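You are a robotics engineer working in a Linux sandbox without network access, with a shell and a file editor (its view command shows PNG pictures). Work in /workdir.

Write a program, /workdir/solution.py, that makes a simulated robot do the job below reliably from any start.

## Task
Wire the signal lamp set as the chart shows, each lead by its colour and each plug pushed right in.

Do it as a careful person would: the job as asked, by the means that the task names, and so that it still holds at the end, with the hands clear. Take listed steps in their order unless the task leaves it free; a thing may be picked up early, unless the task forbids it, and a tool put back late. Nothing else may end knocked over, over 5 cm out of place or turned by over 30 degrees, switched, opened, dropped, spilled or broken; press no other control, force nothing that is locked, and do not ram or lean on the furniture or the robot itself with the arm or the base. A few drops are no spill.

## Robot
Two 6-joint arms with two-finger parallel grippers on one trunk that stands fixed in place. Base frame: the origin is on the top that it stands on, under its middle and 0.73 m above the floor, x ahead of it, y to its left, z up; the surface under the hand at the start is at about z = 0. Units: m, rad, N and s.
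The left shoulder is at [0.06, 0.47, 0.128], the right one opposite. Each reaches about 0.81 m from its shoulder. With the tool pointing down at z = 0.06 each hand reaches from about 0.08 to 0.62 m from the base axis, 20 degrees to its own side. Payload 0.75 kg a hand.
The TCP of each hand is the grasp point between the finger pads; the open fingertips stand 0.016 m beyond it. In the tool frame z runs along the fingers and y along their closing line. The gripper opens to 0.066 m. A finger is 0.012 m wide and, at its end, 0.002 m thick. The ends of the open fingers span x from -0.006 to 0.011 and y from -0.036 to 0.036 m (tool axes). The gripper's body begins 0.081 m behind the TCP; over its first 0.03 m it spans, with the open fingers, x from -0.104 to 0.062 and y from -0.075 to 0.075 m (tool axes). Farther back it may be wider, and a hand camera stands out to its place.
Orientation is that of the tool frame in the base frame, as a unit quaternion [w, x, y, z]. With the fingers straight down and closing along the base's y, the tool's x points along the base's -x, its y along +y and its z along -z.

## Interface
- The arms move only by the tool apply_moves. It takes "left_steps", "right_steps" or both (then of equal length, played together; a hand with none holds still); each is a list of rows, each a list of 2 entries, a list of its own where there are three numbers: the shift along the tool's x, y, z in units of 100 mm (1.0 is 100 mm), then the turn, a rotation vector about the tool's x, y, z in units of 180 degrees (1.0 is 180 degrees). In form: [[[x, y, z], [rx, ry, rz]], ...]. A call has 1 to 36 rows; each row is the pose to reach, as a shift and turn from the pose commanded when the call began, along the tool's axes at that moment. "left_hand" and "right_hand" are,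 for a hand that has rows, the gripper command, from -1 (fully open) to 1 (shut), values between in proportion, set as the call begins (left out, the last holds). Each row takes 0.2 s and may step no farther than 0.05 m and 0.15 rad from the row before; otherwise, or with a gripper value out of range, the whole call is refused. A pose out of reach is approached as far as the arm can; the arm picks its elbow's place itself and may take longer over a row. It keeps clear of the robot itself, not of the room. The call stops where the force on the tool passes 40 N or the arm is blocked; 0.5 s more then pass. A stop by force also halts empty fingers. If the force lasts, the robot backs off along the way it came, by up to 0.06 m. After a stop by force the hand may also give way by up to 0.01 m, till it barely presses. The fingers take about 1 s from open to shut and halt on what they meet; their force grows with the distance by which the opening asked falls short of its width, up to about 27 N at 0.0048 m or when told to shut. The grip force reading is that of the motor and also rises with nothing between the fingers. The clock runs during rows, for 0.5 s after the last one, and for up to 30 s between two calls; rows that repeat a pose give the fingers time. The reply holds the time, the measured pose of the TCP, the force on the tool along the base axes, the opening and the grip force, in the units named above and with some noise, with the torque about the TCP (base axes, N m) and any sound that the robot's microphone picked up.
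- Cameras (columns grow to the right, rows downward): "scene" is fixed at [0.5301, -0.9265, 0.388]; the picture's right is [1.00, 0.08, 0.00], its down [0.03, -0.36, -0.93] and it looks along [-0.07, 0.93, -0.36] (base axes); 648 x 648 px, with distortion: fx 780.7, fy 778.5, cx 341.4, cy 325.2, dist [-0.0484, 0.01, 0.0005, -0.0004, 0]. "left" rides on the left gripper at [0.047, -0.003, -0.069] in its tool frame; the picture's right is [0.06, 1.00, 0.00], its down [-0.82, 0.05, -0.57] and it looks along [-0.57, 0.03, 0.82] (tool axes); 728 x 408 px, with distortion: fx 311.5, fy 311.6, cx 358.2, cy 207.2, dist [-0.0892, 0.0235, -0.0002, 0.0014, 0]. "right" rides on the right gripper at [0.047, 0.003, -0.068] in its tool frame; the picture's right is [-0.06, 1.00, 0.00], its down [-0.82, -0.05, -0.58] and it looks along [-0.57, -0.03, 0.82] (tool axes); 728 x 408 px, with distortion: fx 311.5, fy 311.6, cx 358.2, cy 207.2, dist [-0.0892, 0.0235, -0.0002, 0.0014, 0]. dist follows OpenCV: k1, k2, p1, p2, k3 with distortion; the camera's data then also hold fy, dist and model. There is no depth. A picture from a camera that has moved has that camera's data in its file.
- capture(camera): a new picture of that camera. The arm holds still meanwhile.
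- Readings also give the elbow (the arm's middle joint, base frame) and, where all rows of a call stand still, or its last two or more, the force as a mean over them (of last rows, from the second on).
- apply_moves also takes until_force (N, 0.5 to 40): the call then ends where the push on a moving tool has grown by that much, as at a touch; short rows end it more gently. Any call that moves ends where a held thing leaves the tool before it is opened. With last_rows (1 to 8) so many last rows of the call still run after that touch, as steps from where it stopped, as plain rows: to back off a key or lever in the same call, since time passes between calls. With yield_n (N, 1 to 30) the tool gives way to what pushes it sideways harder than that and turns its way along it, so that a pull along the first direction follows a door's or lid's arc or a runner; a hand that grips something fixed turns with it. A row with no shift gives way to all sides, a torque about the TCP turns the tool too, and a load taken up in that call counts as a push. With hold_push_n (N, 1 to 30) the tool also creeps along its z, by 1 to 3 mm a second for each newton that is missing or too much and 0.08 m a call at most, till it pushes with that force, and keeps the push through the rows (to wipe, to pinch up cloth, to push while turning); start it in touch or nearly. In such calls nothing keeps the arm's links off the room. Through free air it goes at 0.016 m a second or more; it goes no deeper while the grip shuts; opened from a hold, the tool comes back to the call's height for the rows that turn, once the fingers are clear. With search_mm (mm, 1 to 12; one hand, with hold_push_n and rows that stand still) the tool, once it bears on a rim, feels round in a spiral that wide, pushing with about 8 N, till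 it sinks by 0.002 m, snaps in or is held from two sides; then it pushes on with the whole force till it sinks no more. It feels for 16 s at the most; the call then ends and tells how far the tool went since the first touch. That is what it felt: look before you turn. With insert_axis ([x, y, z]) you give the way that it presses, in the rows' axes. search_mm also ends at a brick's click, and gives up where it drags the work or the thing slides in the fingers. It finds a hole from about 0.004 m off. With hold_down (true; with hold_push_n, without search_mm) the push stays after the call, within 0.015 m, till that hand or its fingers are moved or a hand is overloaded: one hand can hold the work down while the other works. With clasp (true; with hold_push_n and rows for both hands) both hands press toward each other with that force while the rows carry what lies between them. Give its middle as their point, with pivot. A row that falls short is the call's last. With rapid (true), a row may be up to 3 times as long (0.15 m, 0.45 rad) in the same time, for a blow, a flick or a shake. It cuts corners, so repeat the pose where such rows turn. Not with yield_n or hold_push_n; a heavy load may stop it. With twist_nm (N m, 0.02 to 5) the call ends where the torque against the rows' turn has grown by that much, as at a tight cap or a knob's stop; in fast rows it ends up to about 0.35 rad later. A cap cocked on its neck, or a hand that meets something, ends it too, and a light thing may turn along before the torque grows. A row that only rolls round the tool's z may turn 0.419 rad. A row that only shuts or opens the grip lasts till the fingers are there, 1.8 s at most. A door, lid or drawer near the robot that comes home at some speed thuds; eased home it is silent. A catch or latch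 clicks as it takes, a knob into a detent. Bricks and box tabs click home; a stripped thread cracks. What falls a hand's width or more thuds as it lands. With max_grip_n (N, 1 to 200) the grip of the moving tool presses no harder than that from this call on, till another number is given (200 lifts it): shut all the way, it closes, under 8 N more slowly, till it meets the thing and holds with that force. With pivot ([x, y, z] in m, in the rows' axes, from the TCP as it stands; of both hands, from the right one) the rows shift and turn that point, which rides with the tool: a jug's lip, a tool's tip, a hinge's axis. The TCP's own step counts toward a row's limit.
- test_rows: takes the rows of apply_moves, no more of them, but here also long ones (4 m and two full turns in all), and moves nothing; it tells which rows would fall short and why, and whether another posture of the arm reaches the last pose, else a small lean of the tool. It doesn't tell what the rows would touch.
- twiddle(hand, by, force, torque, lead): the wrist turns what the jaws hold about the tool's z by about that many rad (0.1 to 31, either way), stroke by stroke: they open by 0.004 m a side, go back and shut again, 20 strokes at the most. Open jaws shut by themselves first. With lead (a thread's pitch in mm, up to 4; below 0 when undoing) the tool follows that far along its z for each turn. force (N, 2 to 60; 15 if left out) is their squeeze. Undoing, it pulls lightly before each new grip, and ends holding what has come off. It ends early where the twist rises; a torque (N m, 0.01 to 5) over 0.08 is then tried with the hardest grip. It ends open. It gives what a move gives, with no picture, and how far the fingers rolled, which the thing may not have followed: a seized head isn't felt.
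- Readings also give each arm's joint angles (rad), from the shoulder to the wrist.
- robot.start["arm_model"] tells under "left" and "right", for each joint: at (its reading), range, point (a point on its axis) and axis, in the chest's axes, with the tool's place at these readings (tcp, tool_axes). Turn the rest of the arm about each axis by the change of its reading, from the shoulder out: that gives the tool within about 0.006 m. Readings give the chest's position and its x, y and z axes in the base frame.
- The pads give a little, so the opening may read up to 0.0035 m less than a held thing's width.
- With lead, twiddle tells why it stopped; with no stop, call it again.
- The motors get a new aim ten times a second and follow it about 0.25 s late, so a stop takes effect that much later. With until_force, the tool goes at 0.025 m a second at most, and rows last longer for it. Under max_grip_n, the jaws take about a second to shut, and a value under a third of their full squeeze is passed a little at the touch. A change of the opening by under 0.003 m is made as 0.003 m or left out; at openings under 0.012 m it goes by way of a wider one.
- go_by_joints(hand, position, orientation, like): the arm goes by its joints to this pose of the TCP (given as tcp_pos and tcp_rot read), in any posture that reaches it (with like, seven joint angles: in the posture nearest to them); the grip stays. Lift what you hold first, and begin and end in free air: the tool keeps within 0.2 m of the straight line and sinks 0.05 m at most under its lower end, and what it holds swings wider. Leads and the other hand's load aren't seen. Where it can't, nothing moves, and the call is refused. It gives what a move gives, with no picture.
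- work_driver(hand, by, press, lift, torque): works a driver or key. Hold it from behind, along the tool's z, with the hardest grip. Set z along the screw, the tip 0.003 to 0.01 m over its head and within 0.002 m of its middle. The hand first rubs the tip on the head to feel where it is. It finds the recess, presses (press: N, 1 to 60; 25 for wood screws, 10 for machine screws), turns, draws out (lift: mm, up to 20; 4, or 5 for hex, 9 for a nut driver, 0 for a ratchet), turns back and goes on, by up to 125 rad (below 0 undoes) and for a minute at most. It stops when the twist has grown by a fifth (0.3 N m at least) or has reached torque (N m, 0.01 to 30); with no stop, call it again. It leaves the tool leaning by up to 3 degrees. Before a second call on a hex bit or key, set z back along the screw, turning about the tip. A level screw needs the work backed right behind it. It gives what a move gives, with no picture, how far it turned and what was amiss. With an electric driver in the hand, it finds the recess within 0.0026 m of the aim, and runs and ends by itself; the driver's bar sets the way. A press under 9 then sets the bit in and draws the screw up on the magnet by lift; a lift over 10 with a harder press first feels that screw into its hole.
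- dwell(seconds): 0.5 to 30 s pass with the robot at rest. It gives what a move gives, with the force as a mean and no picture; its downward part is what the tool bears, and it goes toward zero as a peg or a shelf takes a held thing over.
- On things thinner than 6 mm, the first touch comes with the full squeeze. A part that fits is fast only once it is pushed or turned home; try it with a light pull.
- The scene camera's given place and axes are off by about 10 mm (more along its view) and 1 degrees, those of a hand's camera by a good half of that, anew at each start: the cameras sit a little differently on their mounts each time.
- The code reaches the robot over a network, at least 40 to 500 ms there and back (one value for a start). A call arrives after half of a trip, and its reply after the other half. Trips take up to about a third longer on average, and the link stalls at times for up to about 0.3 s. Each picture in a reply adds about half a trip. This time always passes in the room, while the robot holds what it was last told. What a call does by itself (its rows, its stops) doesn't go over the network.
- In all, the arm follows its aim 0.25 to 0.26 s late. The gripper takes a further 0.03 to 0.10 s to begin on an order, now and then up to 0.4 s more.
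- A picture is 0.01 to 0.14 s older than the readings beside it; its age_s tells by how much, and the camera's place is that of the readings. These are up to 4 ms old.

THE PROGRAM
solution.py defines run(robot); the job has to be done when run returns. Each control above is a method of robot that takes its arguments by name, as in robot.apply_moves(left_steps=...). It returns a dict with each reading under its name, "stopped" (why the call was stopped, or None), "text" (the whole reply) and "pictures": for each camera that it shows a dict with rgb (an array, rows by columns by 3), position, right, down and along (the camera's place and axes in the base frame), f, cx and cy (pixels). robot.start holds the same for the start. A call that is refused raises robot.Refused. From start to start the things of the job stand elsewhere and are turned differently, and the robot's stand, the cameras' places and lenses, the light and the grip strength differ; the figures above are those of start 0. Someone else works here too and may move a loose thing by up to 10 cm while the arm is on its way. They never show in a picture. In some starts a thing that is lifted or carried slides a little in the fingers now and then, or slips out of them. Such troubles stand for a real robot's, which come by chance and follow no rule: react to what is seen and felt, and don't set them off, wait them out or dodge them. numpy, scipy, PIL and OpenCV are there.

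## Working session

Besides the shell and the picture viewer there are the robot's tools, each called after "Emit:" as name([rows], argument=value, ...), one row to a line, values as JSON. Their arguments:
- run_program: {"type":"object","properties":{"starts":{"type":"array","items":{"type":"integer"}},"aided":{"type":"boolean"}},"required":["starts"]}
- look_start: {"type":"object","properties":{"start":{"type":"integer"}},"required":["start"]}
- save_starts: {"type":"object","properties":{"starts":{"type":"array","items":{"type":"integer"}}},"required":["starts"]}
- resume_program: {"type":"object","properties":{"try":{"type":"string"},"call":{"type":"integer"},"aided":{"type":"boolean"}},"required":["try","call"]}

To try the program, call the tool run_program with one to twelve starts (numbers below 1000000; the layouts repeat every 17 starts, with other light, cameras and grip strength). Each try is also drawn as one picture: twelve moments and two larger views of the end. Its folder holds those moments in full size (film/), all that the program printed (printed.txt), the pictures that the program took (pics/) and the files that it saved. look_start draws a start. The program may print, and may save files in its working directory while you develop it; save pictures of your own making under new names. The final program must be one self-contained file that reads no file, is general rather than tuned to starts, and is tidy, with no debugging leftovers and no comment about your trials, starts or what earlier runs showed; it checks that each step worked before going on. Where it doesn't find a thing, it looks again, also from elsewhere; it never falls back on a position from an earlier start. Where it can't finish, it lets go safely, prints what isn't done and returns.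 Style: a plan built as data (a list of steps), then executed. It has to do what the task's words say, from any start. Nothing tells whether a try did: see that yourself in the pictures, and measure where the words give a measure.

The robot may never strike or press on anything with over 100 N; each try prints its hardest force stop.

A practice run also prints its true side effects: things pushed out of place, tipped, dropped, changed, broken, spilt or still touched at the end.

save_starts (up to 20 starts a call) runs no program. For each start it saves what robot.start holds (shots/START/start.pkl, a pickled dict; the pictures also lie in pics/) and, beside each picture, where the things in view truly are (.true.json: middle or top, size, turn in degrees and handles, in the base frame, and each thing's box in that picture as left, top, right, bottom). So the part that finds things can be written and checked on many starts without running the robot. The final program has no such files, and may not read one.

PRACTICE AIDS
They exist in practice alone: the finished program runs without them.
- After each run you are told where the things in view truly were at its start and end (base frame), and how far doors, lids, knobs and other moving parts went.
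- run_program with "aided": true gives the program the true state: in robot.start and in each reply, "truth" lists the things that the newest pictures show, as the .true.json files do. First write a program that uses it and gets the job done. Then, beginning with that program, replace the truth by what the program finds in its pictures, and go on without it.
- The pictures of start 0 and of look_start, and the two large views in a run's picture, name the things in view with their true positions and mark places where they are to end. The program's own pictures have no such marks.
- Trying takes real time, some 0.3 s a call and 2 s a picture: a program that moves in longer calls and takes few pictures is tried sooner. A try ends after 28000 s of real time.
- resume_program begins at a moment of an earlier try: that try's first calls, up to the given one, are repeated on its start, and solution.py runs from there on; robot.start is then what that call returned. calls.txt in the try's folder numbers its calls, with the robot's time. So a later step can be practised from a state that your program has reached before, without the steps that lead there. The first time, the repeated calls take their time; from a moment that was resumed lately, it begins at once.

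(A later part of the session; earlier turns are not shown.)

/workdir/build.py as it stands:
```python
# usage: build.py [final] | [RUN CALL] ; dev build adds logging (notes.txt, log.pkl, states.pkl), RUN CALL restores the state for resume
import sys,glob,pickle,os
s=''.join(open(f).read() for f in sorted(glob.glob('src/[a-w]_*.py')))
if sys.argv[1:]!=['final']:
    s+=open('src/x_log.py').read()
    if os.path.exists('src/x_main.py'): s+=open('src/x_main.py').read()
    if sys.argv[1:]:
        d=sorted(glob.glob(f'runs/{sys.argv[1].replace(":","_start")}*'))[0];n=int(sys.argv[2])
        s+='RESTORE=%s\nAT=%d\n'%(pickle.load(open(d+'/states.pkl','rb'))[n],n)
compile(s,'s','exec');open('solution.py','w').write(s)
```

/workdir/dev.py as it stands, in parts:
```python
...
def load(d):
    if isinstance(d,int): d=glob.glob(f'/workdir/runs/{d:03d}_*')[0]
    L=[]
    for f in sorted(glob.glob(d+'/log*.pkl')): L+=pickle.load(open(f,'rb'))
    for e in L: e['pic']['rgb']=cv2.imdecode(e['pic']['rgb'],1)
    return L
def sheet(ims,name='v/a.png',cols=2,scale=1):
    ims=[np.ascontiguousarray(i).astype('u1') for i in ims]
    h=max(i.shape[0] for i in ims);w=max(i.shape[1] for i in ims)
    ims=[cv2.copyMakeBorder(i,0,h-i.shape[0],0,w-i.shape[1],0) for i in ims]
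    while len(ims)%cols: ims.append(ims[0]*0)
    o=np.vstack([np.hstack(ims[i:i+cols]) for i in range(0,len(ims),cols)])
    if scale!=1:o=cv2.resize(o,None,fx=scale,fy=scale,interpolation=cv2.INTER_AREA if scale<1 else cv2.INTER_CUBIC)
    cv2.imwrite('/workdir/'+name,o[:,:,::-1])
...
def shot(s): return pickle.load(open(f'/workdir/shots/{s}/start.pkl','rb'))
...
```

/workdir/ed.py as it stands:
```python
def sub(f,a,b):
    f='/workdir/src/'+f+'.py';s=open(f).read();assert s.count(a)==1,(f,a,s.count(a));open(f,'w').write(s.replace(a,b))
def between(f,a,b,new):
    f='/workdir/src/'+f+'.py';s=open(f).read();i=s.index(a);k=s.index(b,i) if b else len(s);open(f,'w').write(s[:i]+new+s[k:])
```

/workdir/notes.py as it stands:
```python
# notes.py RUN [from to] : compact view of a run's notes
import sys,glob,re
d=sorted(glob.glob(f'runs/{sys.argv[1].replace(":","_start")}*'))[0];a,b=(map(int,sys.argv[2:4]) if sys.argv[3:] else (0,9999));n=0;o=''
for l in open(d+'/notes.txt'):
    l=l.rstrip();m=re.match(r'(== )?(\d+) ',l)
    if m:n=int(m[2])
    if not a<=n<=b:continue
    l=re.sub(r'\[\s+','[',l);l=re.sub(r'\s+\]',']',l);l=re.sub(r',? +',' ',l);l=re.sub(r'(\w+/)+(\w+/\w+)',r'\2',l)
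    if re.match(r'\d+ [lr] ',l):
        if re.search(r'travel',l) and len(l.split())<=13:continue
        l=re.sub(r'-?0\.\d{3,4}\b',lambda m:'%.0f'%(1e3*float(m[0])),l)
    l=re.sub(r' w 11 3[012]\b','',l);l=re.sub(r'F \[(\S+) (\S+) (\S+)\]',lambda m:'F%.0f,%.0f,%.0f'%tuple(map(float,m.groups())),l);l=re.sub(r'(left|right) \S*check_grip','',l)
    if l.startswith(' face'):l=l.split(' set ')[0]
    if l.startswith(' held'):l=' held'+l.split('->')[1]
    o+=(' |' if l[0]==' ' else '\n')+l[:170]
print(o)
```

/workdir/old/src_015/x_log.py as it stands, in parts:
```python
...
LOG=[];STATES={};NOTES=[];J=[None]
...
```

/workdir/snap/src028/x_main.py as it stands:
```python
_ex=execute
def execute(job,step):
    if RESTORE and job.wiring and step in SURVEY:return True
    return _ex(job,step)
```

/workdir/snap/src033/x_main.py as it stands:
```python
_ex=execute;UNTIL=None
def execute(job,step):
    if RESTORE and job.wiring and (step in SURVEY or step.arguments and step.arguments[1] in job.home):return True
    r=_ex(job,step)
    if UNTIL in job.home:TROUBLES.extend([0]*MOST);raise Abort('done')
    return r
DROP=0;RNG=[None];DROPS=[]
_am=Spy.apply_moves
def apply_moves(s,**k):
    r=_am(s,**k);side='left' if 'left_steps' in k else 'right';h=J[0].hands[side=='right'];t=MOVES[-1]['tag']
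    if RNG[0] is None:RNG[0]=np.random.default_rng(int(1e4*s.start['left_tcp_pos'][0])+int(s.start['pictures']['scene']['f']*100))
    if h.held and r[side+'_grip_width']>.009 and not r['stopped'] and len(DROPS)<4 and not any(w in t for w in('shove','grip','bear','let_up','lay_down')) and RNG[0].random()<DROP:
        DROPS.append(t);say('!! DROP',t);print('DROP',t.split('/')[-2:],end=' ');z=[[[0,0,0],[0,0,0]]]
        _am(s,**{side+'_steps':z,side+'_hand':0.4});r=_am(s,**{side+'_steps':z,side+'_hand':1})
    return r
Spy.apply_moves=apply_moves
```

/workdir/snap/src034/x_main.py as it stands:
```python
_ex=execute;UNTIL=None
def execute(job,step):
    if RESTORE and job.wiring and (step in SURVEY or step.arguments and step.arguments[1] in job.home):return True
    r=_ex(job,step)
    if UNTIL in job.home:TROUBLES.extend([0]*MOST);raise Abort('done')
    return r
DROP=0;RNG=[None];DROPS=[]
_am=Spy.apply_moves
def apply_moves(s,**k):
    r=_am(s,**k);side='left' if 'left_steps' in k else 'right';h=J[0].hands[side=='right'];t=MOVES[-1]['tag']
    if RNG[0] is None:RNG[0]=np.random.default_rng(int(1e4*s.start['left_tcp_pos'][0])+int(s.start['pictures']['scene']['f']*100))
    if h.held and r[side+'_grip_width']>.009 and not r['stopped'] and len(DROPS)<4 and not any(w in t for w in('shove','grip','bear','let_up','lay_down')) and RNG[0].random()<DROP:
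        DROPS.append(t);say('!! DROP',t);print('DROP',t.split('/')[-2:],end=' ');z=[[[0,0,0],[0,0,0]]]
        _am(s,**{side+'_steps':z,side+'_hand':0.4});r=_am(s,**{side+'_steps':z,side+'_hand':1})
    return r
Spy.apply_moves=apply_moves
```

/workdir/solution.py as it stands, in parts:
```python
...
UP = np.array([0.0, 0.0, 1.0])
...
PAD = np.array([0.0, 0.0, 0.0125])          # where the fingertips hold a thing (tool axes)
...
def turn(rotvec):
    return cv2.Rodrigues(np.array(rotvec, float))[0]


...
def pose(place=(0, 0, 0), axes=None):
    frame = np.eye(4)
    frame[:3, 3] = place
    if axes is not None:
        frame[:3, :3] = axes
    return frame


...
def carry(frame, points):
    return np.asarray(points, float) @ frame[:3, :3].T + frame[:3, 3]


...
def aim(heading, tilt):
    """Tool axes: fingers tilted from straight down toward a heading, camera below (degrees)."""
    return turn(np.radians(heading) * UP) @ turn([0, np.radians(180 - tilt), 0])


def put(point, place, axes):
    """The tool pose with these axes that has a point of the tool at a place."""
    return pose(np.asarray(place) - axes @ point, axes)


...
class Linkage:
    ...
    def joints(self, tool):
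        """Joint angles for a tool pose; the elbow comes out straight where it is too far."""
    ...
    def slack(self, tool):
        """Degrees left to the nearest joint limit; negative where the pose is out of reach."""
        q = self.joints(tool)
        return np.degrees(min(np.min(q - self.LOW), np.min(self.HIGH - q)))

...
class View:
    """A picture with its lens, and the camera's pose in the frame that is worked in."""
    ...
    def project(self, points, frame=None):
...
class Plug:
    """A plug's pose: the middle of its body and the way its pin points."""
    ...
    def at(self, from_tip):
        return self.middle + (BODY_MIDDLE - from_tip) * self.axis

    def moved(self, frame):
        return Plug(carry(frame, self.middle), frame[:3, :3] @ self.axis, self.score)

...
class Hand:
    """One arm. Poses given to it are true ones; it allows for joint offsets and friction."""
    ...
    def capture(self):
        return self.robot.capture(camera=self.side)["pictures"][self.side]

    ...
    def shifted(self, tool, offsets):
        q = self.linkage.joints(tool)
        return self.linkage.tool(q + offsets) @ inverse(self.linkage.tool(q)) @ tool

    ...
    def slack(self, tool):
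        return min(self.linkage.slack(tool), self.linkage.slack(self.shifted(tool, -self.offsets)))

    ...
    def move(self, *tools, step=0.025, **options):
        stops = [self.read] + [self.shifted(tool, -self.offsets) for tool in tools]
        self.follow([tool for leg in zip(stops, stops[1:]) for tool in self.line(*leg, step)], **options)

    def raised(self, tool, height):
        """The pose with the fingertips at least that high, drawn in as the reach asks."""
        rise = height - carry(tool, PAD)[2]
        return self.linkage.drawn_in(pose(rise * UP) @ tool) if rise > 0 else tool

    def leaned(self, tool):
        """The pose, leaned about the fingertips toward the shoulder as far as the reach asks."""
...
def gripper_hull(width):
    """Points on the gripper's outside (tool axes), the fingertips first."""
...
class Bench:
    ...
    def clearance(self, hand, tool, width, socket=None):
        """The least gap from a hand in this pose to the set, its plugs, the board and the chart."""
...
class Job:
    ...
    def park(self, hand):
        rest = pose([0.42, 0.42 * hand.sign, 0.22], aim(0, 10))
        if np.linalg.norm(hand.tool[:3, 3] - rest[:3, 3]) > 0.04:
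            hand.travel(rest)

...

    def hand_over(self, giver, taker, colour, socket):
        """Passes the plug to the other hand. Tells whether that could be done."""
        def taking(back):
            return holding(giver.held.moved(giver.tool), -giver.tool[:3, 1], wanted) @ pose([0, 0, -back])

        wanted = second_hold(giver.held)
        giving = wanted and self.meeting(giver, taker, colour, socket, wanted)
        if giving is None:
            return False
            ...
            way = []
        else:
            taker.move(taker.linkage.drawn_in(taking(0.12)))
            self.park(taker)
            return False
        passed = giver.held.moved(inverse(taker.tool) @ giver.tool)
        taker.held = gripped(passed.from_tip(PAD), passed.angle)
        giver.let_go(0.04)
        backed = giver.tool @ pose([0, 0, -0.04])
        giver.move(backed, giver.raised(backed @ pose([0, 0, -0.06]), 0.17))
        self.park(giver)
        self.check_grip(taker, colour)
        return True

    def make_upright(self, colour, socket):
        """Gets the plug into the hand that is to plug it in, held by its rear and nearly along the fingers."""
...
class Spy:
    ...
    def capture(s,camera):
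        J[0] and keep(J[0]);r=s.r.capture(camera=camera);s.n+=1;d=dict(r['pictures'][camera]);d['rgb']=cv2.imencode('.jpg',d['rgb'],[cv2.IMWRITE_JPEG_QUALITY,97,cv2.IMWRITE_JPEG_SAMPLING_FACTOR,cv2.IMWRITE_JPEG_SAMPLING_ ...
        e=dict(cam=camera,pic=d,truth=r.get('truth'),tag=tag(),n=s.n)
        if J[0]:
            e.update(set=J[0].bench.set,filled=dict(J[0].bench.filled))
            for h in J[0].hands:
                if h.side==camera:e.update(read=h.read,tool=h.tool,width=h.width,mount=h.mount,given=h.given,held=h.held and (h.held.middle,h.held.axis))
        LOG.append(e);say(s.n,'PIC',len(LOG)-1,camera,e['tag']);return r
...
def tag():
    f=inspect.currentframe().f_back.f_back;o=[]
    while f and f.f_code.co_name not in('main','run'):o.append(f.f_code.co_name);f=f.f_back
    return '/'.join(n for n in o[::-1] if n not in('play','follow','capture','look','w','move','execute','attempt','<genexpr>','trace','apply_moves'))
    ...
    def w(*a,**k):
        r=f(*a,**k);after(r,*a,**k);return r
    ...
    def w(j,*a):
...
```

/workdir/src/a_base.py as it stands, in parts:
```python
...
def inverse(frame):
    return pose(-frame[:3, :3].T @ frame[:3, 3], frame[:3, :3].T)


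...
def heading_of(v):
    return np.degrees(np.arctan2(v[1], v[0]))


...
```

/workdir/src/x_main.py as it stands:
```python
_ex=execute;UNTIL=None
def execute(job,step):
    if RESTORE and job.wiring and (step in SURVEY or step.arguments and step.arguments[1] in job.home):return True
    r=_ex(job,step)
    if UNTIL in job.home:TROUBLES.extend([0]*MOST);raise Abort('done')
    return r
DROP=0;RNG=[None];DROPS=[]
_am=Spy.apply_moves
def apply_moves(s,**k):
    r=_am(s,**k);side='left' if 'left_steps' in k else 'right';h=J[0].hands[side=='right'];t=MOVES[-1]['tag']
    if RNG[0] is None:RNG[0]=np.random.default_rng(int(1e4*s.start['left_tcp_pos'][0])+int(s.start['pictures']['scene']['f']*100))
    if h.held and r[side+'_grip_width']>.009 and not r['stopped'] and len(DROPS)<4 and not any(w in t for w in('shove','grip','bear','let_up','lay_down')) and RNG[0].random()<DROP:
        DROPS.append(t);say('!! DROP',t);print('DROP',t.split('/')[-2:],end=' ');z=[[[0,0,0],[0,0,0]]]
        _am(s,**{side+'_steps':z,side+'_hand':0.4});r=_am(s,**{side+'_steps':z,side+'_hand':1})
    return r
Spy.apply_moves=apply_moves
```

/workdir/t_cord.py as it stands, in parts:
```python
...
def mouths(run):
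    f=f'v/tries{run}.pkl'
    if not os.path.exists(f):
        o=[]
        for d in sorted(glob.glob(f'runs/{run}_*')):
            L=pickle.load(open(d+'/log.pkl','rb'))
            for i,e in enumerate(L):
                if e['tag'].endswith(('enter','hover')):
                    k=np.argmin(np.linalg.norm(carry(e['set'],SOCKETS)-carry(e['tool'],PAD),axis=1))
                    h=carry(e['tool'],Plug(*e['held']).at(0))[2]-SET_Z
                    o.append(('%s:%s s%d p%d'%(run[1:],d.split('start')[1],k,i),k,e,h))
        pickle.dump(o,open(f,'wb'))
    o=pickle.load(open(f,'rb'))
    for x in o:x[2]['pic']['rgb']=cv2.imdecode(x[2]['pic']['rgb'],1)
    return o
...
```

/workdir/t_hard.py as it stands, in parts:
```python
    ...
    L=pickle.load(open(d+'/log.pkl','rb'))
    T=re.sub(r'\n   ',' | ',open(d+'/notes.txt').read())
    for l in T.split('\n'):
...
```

View /workdir/v/a.png

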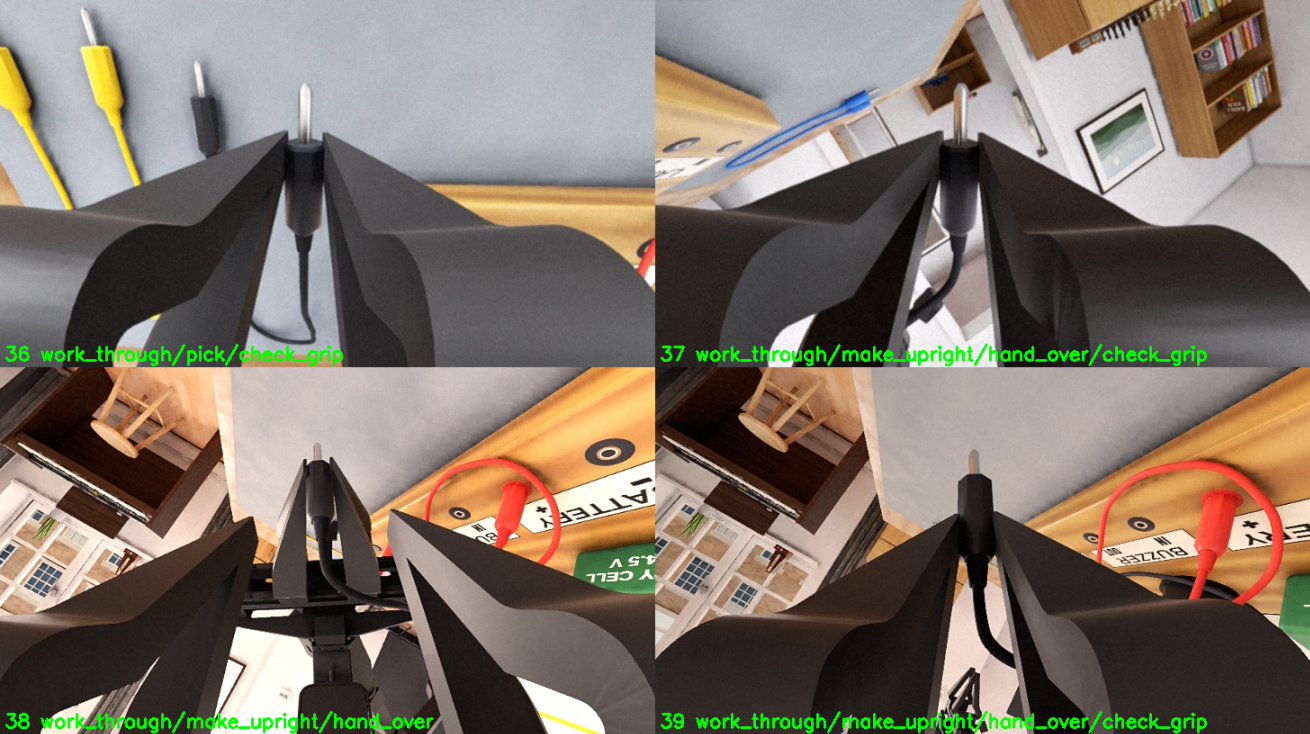

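```bash
cd /workdir && cat > old/x_film.py <<'E'
_play=Hand.play;FILM=[True]
def play(h,commands,width=None,**o):
    t=tag()
    if FILM[0] and h.side==FSIDE and len(commands)>8 and not o:
        for i in range(0,len(commands),FSTEP):
            _play(h,commands[i:i+FSTEP],width);h.robot.capture(camera='scene')
    else:_play(h,commands,width,**o)
Hand.play=play;FSIDE='left';FSTEP=4
def main(robot):
    j=Job(robot);j.make_upright('black',2)
E
python build.py 034:116 133; cat old/x_film.py >> solution.py
cat > strip.py <<'E'
# strip.py RUN:start x y z size [cols] : crops of all scene pictures
from dev import *
d=sorted(glob.glob(f'runs/{sys.argv[1].replace(":","_start")}*'))[0];L=load(d);ims=[];s=int(sys.argv[5]);cols=int((sys.argv[6:]+[5])[0])
for i,e in enumerate(L):
    if e['cam']!='scene':continue
    c=View(e['pic']).project(np.array(sys.argv[2:5],float));im=cv2.resize(cv2.getRectSubPix(e['pic']['rgb'],(s,s*3//4),tuple(map(float,c))),(1500//cols,1125//cols),interpolation=cv2.INTER_CUBIC)
    cv2.putText(im,'%d %s'%(i,e['tag'].split('/')[-1]),(3,1125//cols-5),0,.5,(0,255,0),2);ims.append(im)
sheet(ims[:4*cols],cols=cols)
E
```

```text
(no output)
```

Emit:
resume_program(try="034_start116", call=133, aided=true)

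```text
start 116: the program ran to its end; ended at 311 s after 3 calls; force stops 0; side effects: sg black lead a is still touched; picture: runs/035_start116/film.png
truly, at the start (base frame, m): red lead middle [0.427, -0.287, 0.012]; red plug middle [0.54, -0.321, 0.015], turned 87.0 degrees; red plug middle [0.543, -0.265, 0.015], turned 87.0 degrees; yellow lead middle [0.48, 0.351, 0.012]; yellow plug middle [0.594, 0.317, 0.015], turned 87.0 degrees; yellow plug middle [0.597, 0.373, 0.015], turned 87.0 degrees; blue lead middle [0.445, -0.398, 0.012]; blue plug middle [0.559, -0.432, 0.015], turned 87.0 degrees; blue plug middle [0.562, -0.376, 0.015], turned 87.0 degrees; black lead middle [0.45, 0.242, 0.012]; black plug middle [0.563, 0.208, 0.015], turned 87.0 degrees; black plug middle [0.566, 0.264, 0.015], turned 87.0 degrees; wiring chart middle [0.189, -0.049, 0.133], turned 89.0 degrees; signal lamp set middle [0.432, -0.022, 0.049], turned 87.0 degrees; signal project board middle [0.517, -0.027, 0.005], turned 87.0 degrees
truly, at the end (base frame, m): red lead middle [0.483, -0.002, 0.065]; red plug middle [0.488, 0.098, 0.049], turned 5.0 degrees; red plug middle [0.48, -0.05, 0.049], turned -24.0 degrees; yellow lead middle [0.48, 0.351, 0.012]; yellow plug middle [0.594, 0.317, 0.015], turned 87.0 degrees; yellow plug middle [0.597, 0.373, 0.015], turned 87.0 degrees; blue lead middle [0.445, -0.398, 0.012]; blue plug middle [0.559, -0.432, 0.015], turned 87.0 degrees; blue plug middle [0.562, -0.376, 0.015], turned 87.0 degrees; black lead middle [0.497, 0.208, 0.052]; black plug middle [0.63, 0.206, 0.118], turned 87.0 degrees; black plug middle [0.566, 0.269, 0.015], turned 87.0 degrees; signal project board middle [0.517,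 -0.027, 0.005], turned 87.0 degrees; signal lamp set middle [0.432, -0.022, 0.049], turned 87.0 degrees
^
  File "solution.py", line 881, in follow
    self.play(commands, **options)
    ~~~~~~~~~^^^^^^^^^^^^^^^^^^^^^
  File "solution.py", line 1934, in play
    _play(h,commands[i:i+FSTEP],width);h.robot.capture(camera='scene')
    ~~~~~^^^^^^^^^^^^^^^^^^^^^^^^^^^^^
  File "solution.py", line 861, in play
    reply = self.robot.apply_moves(**{f"{self.side}_steps": rows}, **options)
  File "solution.py", line 1921, in apply_moves
    if RNG[0] is None:RNG[0]=np.random.default_rng(int(1e4*s.start['left_tcp_pos'][0])+int(s.start['pictures']['scene']['f']*100))
                                                                                           ~~~~~~~~~~~~~~~~~~~^^^^^^^^^
KeyError: 'scene'

^^^^^^^^^^^^^
  File "solution.py", line 1934, in play
    _play(h,commands[i:i+FSTEP],width);h.robot.capture(camera='scene')
    ~~~~~^^^^^^^^^^^^^^^^^^^^^^^^^^^^^
  File "solution.py", line 861, in play
    reply = self.robot.apply_moves(**{f"{self.side}_steps": rows}, **options)
  File "solution.py", line 1921, in apply_moves
    if RNG[0] is None:RNG[0]=np.random.default_rng(int(1e4*s.start['left_tcp_pos'][0])+int(s.start['pictures']['scene']['f']*100))
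                                                                                           ~~~~~~~~~~~~~~~~~~~^^^^^^^^^
KeyError: 'scene'

home {3, 6} filled 2 pics 2
```

```bash
cd /workdir && sed -i "s/+int(s.start\['pictures'\]\['scene'\]\['f'\]\*100))/+int(LOG[0]['pic']['f']*100))/" src/x_log.py && python build.py 034:116 133; cat old/x_film.py >> solution.py
```

```text
(no output)
```

Emit:
resume_program(try="034_start116", call=133, aided=true)

```text
start 116: the program ran to its end; ended at 311 s after 3 calls; force stops 0; side effects: sg black lead a is still touched; picture: runs/036_start116/film.png
truly, at the start (base frame, m): red lead middle [0.427, -0.287, 0.012]; red plug middle [0.54, -0.321, 0.015], turned 87.0 degrees; red plug middle [0.543, -0.265, 0.015], turned 87.0 degrees; yellow lead middle [0.48, 0.351, 0.012]; yellow plug middle [0.594, 0.317, 0.015], turned 87.0 degrees; yellow plug middle [0.597, 0.373, 0.015], turned 87.0 degrees; blue lead middle [0.445, -0.398, 0.012]; blue plug middle [0.559, -0.432, 0.015], turned 87.0 degrees; blue plug middle [0.562, -0.376, 0.015], turned 87.0 degrees; black lead middle [0.45, 0.242, 0.012]; black plug middle [0.563, 0.208, 0.015], turned 87.0 degrees; black plug middle [0.566, 0.264, 0.015], turned 87.0 degrees; wiring chart middle [0.189, -0.049, 0.133], turned 89.0 degrees; signal lamp set middle [0.432, -0.022, 0.049], turned 87.0 degrees; signal project board middle [0.517, -0.027, 0.005], turned 87.0 degrees
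truly, at the end (base frame, m): red lead middle [0.483, -0.002, 0.065]; red plug middle [0.488, 0.098, 0.049], turned 5.0 degrees; red plug middle [0.48, -0.05, 0.049], turned -24.0 degrees; yellow lead middle [0.48, 0.351, 0.012]; yellow plug middle [0.594, 0.317, 0.015], turned 87.0 degrees; yellow plug middle [0.597, 0.373, 0.015], turned 87.0 degrees; blue lead middle [0.445, -0.398, 0.012]; blue plug middle [0.559, -0.432, 0.015], turned 87.0 degrees; blue plug middle [0.562, -0.376, 0.015], turned 87.0 degrees; black lead middle [0.498, 0.208, 0.052]; black plug middle [0.631, 0.205, 0.118], turned 87.0 degrees; black plug middle [0.566, 0.269, 0.015], turned 87.0 degrees; signal project board middle [0.517, -0.027, 0.005], turned 87.0 degrees; signal lamp set middle [0.432, -0.022, 0.049], turned 87.0 degrees
^
  File "solution.py", line 881, in follow
    self.play(commands, **options)
    ~~~~~~~~~^^^^^^^^^^^^^^^^^^^^^
  File "solution.py", line 1934, in play
    _play(h,commands[i:i+FSTEP],width);h.robot.capture(camera='scene')
    ~~~~~^^^^^^^^^^^^^^^^^^^^^^^^^^^^^
  File "solution.py", line 861, in play
    reply = self.robot.apply_moves(**{f"{self.side}_steps": rows}, **options)
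  File "solution.py", line 1921, in apply_moves
    if RNG[0] is None:RNG[0]=np.random.default_rng(int(1e4*s.start['left_tcp_pos'][0])+int(s.start['pictures']['scene']['f']*100))
                                                                                           ~~~~~~~~~~~~~~~~~~~^^^^^^^^^
KeyError: 'scene'

^^^^^^^^^^^^^
  File "solution.py", line 1934, in play
    _play(h,commands[i:i+FSTEP],width);h.robot.capture(camera='scene')
    ~~~~~^^^^^^^^^^^^^^^^^^^^^^^^^^^^^
  File "solution.py", line 861, in play
    reply = self.robot.apply_moves(**{f"{self.side}_steps": rows}, **options)
  File "solution.py", line 1921, in apply_moves
    if RNG[0] is None:RNG[0]=np.random.default_rng(int(1e4*s.start['left_tcp_pos'][0])+int(s.start['pictures']['scene']['f']*100))
                                                                                           ~~~~~~~~~~~~~~~~~~~^^^^^^^^^
KeyError: 'scene'

home {3, 6} filled 2 pics 2
```

```bash
cd /workdir && python strip.py 036 .5 .13 .06 240 4
```

```text
Traceback (most recent call last):
  File "/workdir/strip.py", line 8, in <module>
    sheet(ims[:4*cols],cols=cols)
    ~~~~~^^^^^^^^^^^^^^^^^^^^^^^^
  File "/workdir/dev.py", line 12, in sheet
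    h=max(i.shape[0] for i in ims);w=max(i.shape[1] for i in ims)
ValueError: max() iterable argument is empty
```

View /workdir/v/a.png

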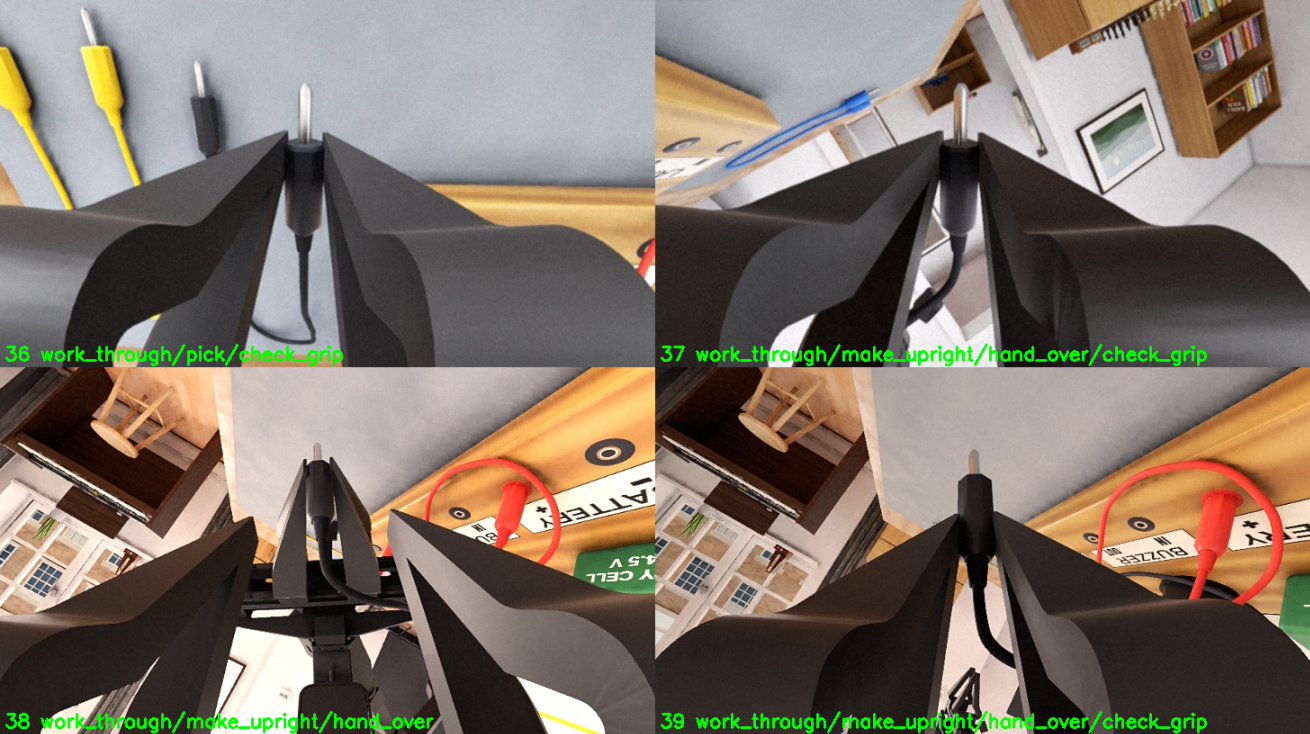

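```bash
cd /workdir && python - <<'E'
s=open('src/x_log.py').read()
a="int(s.start['pictures']['scene']['f']*100)";assert a in s
open('src/x_log.py','w').write(s.replace(a,"int(LOG[0]['pic']['f']*100)"))
E
python build.py 034:116 133; cat old/x_film.py >> solution.py; grep -c "s.start\['pictures'\]" solution.py
```

```text
1Traceback (most recent call last):
  File "<stdin>", line 2, in <module>
AssertionError
```

```bash
cd /workdir && sed -i "s/int(s.start\['pictures'\]\['scene'\]\['f'\]\*100)/int(LOG[0]['pic']['f']*100)/" src/x_main.py; python build.py 034:116 133; cat old/x_film.py >> solution.py; grep -c "s.start\['pictures'\]" solution.py
```

```text
0
```

Emit:
resume_program(try="034_start116", call=133, aided=true)

```text
start 116: the program ran to its end; ended at 367 s after 48 calls; force stops 0; side effects: sg black lead a is still touched; picture: runs/037_start116/film.png
truly, at the start (base frame, m): red lead middle [0.427, -0.287, 0.012]; red plug middle [0.54, -0.321, 0.015], turned 87.0 degrees; red plug middle [0.543, -0.265, 0.015], turned 87.0 degrees; yellow lead middle [0.48, 0.351, 0.012]; yellow plug middle [0.594, 0.317, 0.015], turned 87.0 degrees; yellow plug middle [0.597, 0.373, 0.015], turned 87.0 degrees; blue lead middle [0.445, -0.398, 0.012]; blue plug middle [0.559, -0.432, 0.015], turned 87.0 degrees; blue plug middle [0.562, -0.376, 0.015], turned 87.0 degrees; black lead middle [0.45, 0.242, 0.012]; black plug middle [0.563, 0.208, 0.015], turned 87.0 degrees; black plug middle [0.566, 0.264, 0.015], turned 87.0 degrees; wiring chart middle [0.189, -0.049, 0.133], turned 89.0 degrees; signal lamp set middle [0.432, -0.022, 0.049], turned 87.0 degrees; signal project board middle [0.517, -0.027, 0.005], turned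 87.0 degrees
truly, at the end (base frame, m): red lead middle [0.483, -0.004, 0.065]; red plug middle [0.488, 0.098, 0.049], turned 6.0 degrees; red plug middle [0.48, -0.05, 0.049], turned -23.0 degrees; yellow lead middle [0.48, 0.351, 0.012]; yellow plug middle [0.594, 0.317, 0.015], turned 87.0 degrees; yellow plug middle [0.597, 0.373, 0.015], turned 87.0 degrees; blue lead middle [0.445, -0.398, 0.012]; blue plug middle [0.559, -0.432, 0.015], turned 87.0 degrees; blue plug middle [0.562, -0.376, 0.015], turned 87.0 degrees; black lead middle [0.472, -0.024, 0.083]; black plug middle [0.583, -0.053, 0.11], turned -163.0 degrees; black plug middle [0.464, 0.129, 0.043], turned 173.0 degrees; signal project board middle [0.517, -0.027, 0.005], turned 87.0 degrees; signal lamp set middle [0.432, -0.022, 0.049], turned 87.0 degrees; wiring chart middle [0.189, -0.049, 0.133], turned 89.0 degrees
home {3, 6} filled 2 pics 24
```

```bash
cd /workdir && python strip.py 037 .5 .13 .06 240 4 && echo ok
```

```text
ok
```

View /workdir/v/a.png

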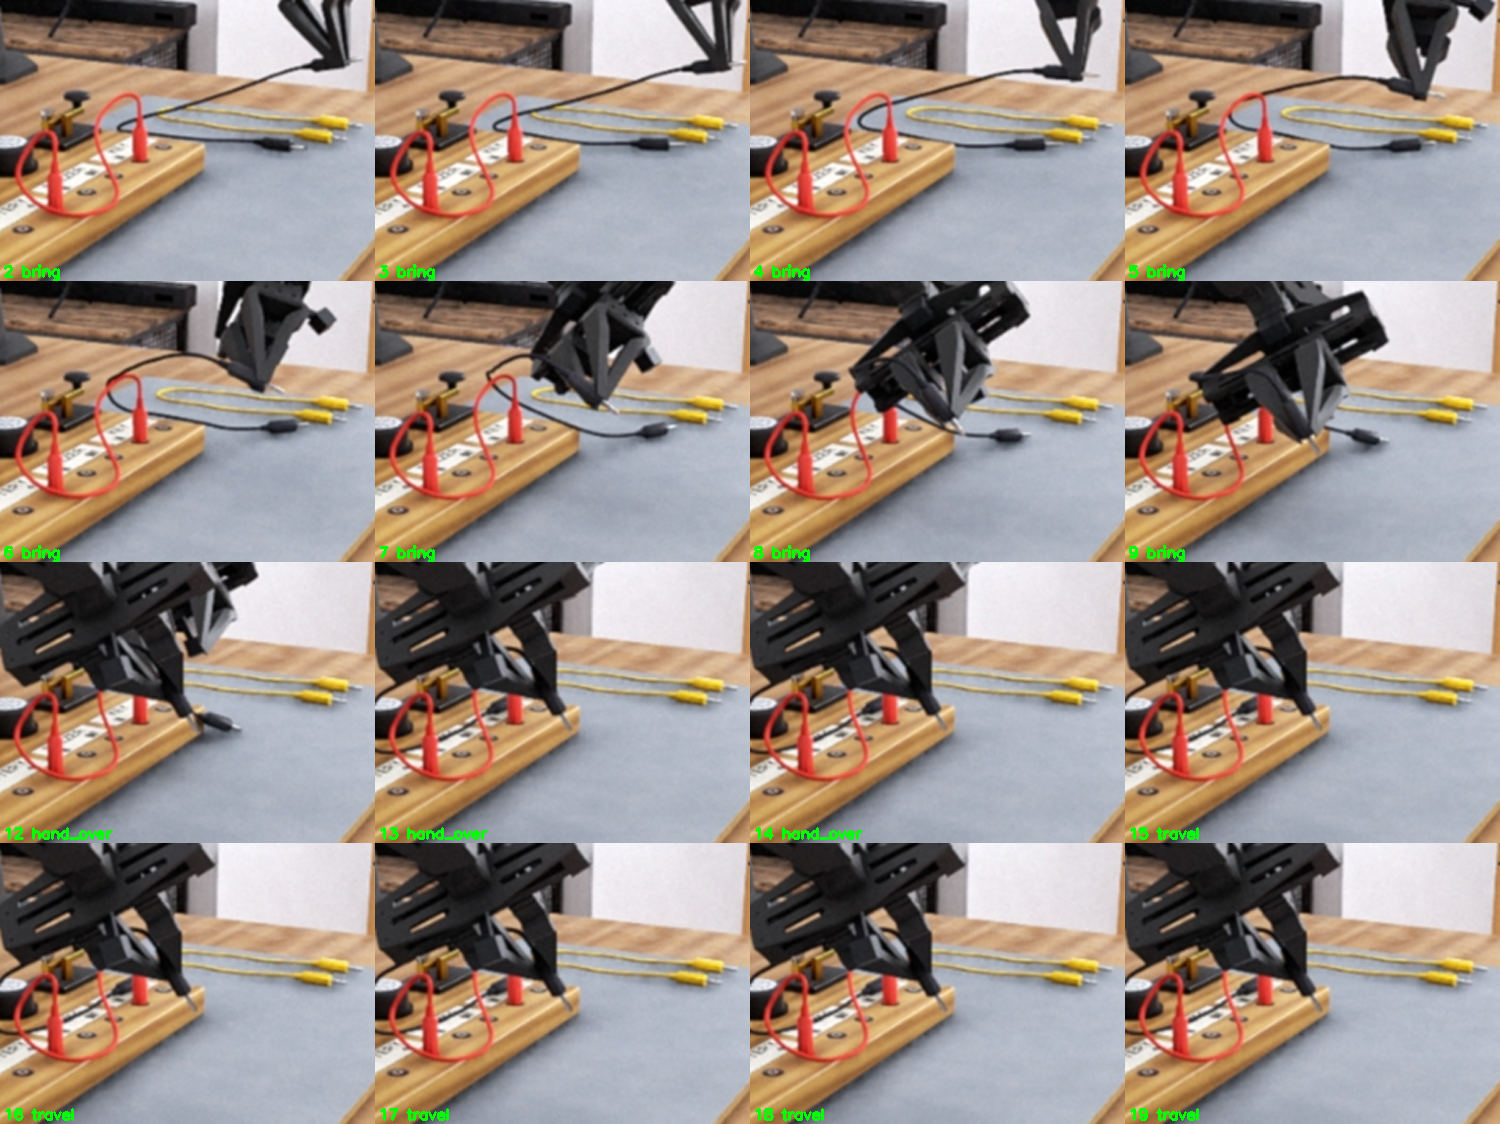

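```bash
cd /workdir && cat > /tmp/e.py <<'E'
import sys;sys.path.insert(0,'/workdir')
from ed import *
sub('f_job','''        backed = giver.tool @ pose([0, 0, -0.04])
        giver.move(backed, giver.raised(backed @ pose([0, 0, -0.06]), 0.17))
        self.park(giver)
''','''        self.back_away(giver)
''')
sub('f_job','''    def hand_over(self, giver''','''    def back_away(self, hand):
        """Takes a hand off a plug along the front of the board, so that it doesn't sweep the cord over the set."""
        aside = put(PAD, carry(self.bench.set, [0.21, 0.25 * hand.sign, 0.15]), aim(-25 * hand.sign, 25))
        hand.move(hand.tool @ pose([0, 0, -0.035]), hand.leaned(aside))
        self.park(hand)

    def hand_over(self, giver''')
E
python /tmp/e.py; python build.py 034:116 133; cat old/x_film.py >> solution.py; echo "FSTEP=3" >> solution.py; sed -i "s/if FILM\[0\] and h.side/if 'back_away' in t and 'park' not in t and h.side/" solution.py
```

```text
(no output)
```

Emit:
resume_program(try="034_start116", call=133, aided=true)

```text
start 116: the program ran to its end; ended at 357 s after 32 calls; force stops 0; side effects: sg black lead a is still touched; picture: runs/038_start116/film.png
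truly, at the start (base frame, m): red lead middle [0.427, -0.287, 0.012]; red plug middle [0.54, -0.321, 0.015], turned 87.0 degrees; red plug middle [0.543, -0.265, 0.015], turned 87.0 degrees; yellow lead middle [0.48, 0.351, 0.012]; yellow plug middle [0.594, 0.317, 0.015], turned 87.0 degrees; yellow plug middle [0.597, 0.373, 0.015], turned 87.0 degrees; blue lead middle [0.445, -0.398, 0.012]; blue plug middle [0.559, -0.432, 0.015], turned 87.0 degrees; blue plug middle [0.562, -0.376, 0.015], turned 87.0 degrees; black lead middle [0.45, 0.242, 0.012]; black plug middle [0.563, 0.208, 0.015], turned 87.0 degrees; black plug middle [0.566, 0.264, 0.015], turned 87.0 degrees; wiring chart middle [0.189, -0.049, 0.133], turned 89.0 degrees; signal lamp set middle [0.432, -0.022, 0.049], turned 87.0 degrees; signal project board middle [0.517, -0.027, 0.005], turned 87.0 degrees
truly, at the end (base frame, m): red lead middle [0.483, -0.004, 0.065]; red plug middle [0.488, 0.098, 0.049], turned 6.0 degrees; red plug middle [0.48, -0.05, 0.049], turned -23.0 degrees; yellow lead middle [0.48, 0.351, 0.012]; yellow plug middle [0.594, 0.317, 0.015], turned 87.0 degrees; yellow plug middle [0.597, 0.373, 0.015], turned 87.0 degrees; blue lead middle [0.445, -0.398, 0.012]; blue plug middle [0.559, -0.432, 0.015], turned 87.0 degrees; blue plug middle [0.562, -0.376, 0.015], turned 87.0 degrees; black lead middle [0.494, 0.04, 0.1]; black plug middle [0.582, -0.054, 0.109], turned -163.0 degrees; black plug middle [0.534, 0.192, 0.022], turned 163.0 degrees; signal project board middle [0.517, -0.027, 0.005], turned 87.0 degrees; signal lamp set middle [0.432, -0.022, 0.049], turned 87.0 degrees; wiring chart middle [0.189, -0.049, 0.133], turned 89.0 degrees
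home {3, 6} filled 2 pics 15
```

```bash
cd /workdir && python strip.py 038 .52 .13 .08 260 4 && python notes.py 038 | grep back_away | cut -c1-80 | grep -v PIC
```

```text
144 l hand_over/back_away 3 [562 -23 114] F7,-6,-2 w 0.04 0
146 l hand_over/back_away 3 [561 -18 125] F-1,-0,-3 w 0.04 0
148 l hand_over/back_away 3 [563 -7 132] F0,0,-4 w 0.04 0
150 l hand_over/back_away 3 [566 10 134] F0,-0,-4 w 0.04 0
152 l hand_over/back_away 3 [575 33 134] F1,-0,-4 w 0.04 0
154 l hand_over/back_away 3 [587 62 136] F0,0,-3 w 0.04 0
156 l hand_over/back_away 3 [603 100 142] F0,-1,-4 w 0.04 0
158 l hand_over/back_away 3 [623 147 150] F2,-2,-2 w 0.04 0
160 l hand_over/back_away 3 [642 198 160] F-8,3,-2 w 0.04 0
162 l hand_over/back_away 3 [650 216 159] F-4,2,-0 w 0.04 0
```

View /workdir/v/a.png

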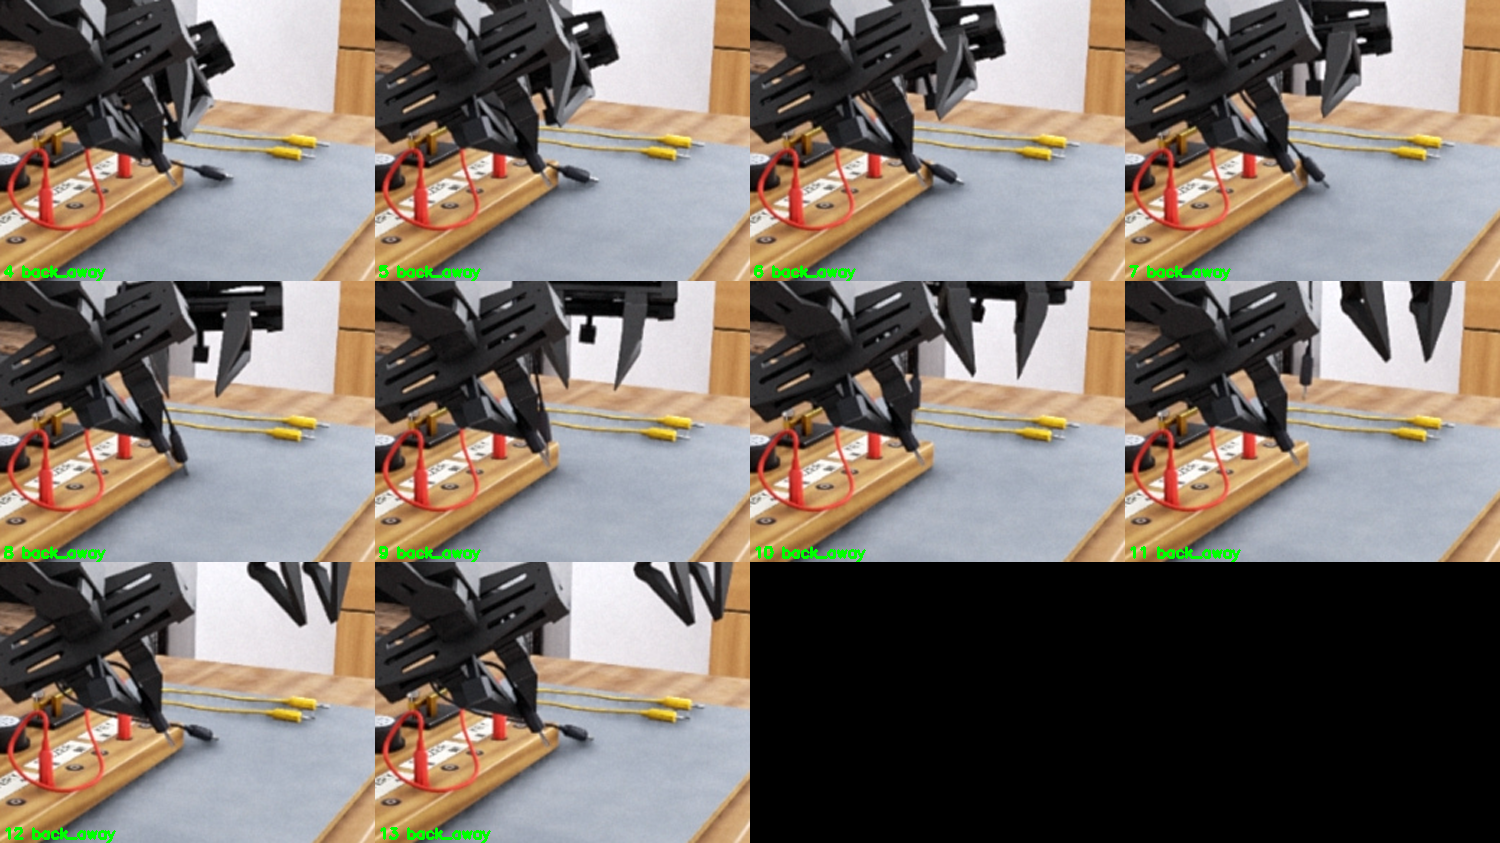

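```bash
cd /workdir; cat > t_meet.py <<'E'
from dev import *
import re
R=[]
for run in sys.argv[1:]:
  for d in sorted(glob.glob(f'runs/{run}_*')):
    N=open(d+'/notes.txt').read();a=N.index('make_upright black 2');m=re.search(r'PIC (\d+) left \S*hand_over/check_grip',N[a:a+1500])
    if not m or 'pick black 1' not in N:continue
    e=pickle.load(open(d+'/log.pkl','rb'))[int(m[1])];t=inverse(e['set'])@e['tool'];b=N.index('pick black 1');c=N.index('   pick ',b)
    l=re.findall(r' black (\[.*)',N[b:c])[-1]
    R.append((round(np.degrees(np.arcsin(abs(t[2,1])))),d[5:].replace('_start',':'),(carry(t,PAD)*1e3).round().astype(int).tolist(),'dip %.0f head %.0f'%(-np.degrees(np.arcsin(t[2,2])),heading_of(t[:3,2])),re.sub(' +',' ',l)[:-6]))
for r in sorted(R):print(*r)
E
python t_meet.py 026 027 028 033 034
```

```text
14 034:118 [157, -82, 98] dip 23 head -73 [125 172 16] h79
15 026:8 [153, -43, 108] dip 24 head -56 [ 99 201 16] h61
15 027:14 [137, -60, 106] dip 20 head -65 [ 96 193 14] h65
15 027:25 [152, -48, 103] dip 21 head -57 [147 -80 16] h37
15 027:27 [122, -37, 98] dip 22 head -68 [124 227 15] h76
15 028:101 [159, -81, 100] dip 23 head -72 [ 95 190 16] h71
15 028:102 [155, -56, 103] dip 11 head -62 [108 190 16] h81
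15 028:110 [156, -46, 102] dip 21 head -56 [126 212 16] h71
15 028:112 [119, -39, 99] dip 21 head -69 [116 216 15] h82
15 033:29 [148, -45, 103] dip 20 head -61 [ 96 203 16] h63
15 034:117 [150, -27, 106] dip 23 head -67 [130 230 15] h72
16 026:0 [155, -55, 104] dip 15 head -61 [110 178 15] h79
16 026:1 [171, -52, 104] dip 21 head -63 [ 97 203 16] h59
16 026:10 [123, -40, 99] dip 23 head -68 [124 224 15] h75
16 027:15 [149, -23, 108] dip 20 head -67 [125 220 15] h79
16 027:16 [156, -82, 101] dip 22 head -73 [124 171 15] h93
16 028:103 [173, -50, 104] dip 21 head -62 [126 210 15] h75
16 028:108 [128, -28, 104] dip 20 head -65 [108 226 16] h70
16 033:31 [135, -59, 105] dip 24 head -65 [ 98 213 16] h63
16 034:114 [139, 14, 99] dip 25 head -75 [129 233 15] h65
30 026:9 [163, -41, 103] dip 27 head -73 [106 230 15] h72
30 027:22 [122, -38, 105] dip 18 head -70 [107 225 16] h79
30 027:23 [148, -27, 135] dip 13 head -62 [110 234 15] h68
30 028:105 [167, -60, 107] dip 31 head -78 [120 212 15] h91
30 028:106 [169, -55, 105] dip 23 head -76 [107 227 15] h70
30 028:107 [151, 21, 106] dip 27 head -80 [128 226 16] h80
30 033:24 [176, -73, 104] dip 31 head -79 [ 97 208 16] h73
30 033:26 [161, -73, 103] dip 17 head -63 [ 96 188 16] h60
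30 034:109 [175, -74, 101] dip 31 head -80 [ 97 209 16] h72
30 034:111 [163, -74, 107] dip 16 head -63 [116 190 16] h88
30 034:116 [157, -27, 107] dip 15 head -60 [ 299 -205 15] h-89
30 034:128 [156, -75, 103] dip 17 head -63 [ 97 187 16] h68
31 026:11 [157, -13, 111] dip 32 head -61 [120 233 16] h71
31 026:13 [164, -32, 107] dip 31 head -75 [121 233 15] h82
31 026:7 [172, -75, 104] dip 31 head -80 [ 96 208 16] h76
31 033:28 [157, -14, 109] dip 28 head -64 [113 -21 17] h116
31 033:30 [163, -29, 107] dip 37 head -69 [112 240 15] h74
31 034:113 [157, -16, 119] dip 29 head -63 [109 235 16] h69
31 034:115 [160, -33, 106] dip 33 head -74 [122 233 15] h79
31 034:133 [157, -60, 105] dip 14 head -62 [ 41 208 16] h5
32 034:126 [174, -71, 101] dip 34 head -77 [ 97 211 16] h74
32 034:130 [156, -15, 107] dip 33 head -60 [108 235 16] h69
```

```bash
cd /workdir && cat > /tmp/e.py <<'E'
import sys;sys.path.insert(0,'/workdir')
s=open('src/f_job.py').read()
a=s.index('    def back_away(');b=s.index('    def hand_over(')
s=s[:a]+'''    def back_away(self, hand):
        """Takes a hand off a plug and along the front of the board, on its side so that the cord slides off it."""
        backed, roll = hand.tool @ pose([0, 0, -0.04]), turn(hand.sign * np.pi / 2 * UP)
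        rolled = put(PAD, carry(backed, PAD) + 0.01 * UP, aim(heading_of(backed[:3, 2]), 55) @ roll)
        aside = put(PAD, carry(self.bench.set, [0.18, 0.27 * hand.sign, 0.17]), aim(-40 * hand.sign, 35) @ roll)
        hand.move(backed, hand.leaned(rolled), hand.leaned(aside))
        self.park(hand)

'''+s[b:]
open('src/f_job.py','w').write(s)
E
python /tmp/e.py; cat > t_back.py <<'E'
from dev import *
class R:
    def __init__(s):s.start=shot(0)
    def capture(s,camera):return s.start
j=Job(R());out=[]
for run in sys.argv[1:]:
  for d in sorted(glob.glob(f'runs/{run}_*')):
    L=pickle.load(open(d+'/log.pkl','rb'))
    for e,f in zip(L,L[1:]):
      if e['tag'].endswith('hand_over/check_grip') and f['tag'].endswith('hand_over'):
        h=j.hands[e['cam']=='right'];h.read=e['read'];h.offsets=h.linkage.joints(e['tool'])-h.linkage.joints(e['read']);j.bench.set=e['set'];j.bench.filled=e['filled'];W=[]
        h.follow=lambda way,**k:(W.append([h.shifted(t,h.offsets) for t in way]),setattr(h,'read',way[-1]))
        j.back_away(h);w=W[0];pl=Plug(*e['held']).moved(e['tool']);P=np.array([pl.at(a) for a in np.linspace(0,.057,12)])
        q=np.degrees([h.linkage.joints(t) for t in w])
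        out.append([j.bench.clearance(h,w[1],.04)*1e3,min(j.bench.clearance(h,t,.04) for t in w)*1e3,min(np.linalg.norm(carry(t,gripper_hull(.04))[:,None]-P,axis=2).min() for t in w[2:])*1e3,min(h.slack(t) for t in w),abs(q[:,5]).max(),len(w),len(W[1])])
o=np.array(out);print(len(o),'\nmin',o.min(0).round(),'\n10%',np.percentile(o,10,axis=0).round(),'\nmed',np.median(o,axis=0).round(),'\nmax',o.max(0).round())
E
python t_back.py 028 034;python build.py 034:116 133; cat old/x_film.py >> solution.py; echo "FSTEP=4" >> solution.py; sed -i "s/if FILM\[0\] and h.side/if 'back_away' in t and 'park' not in t and h.side/" solution.py
```

```text
87 
min [ 11.  10.  18.   4. 136.  21.  27.] 
10% [ 19.  14.  23.   8. 139.  24.  28.] 
med [ 38.  33.  31.  13. 151.  27.  28.] 
max [ 77.  70.  40.  20. 165.  34.  29.]
```

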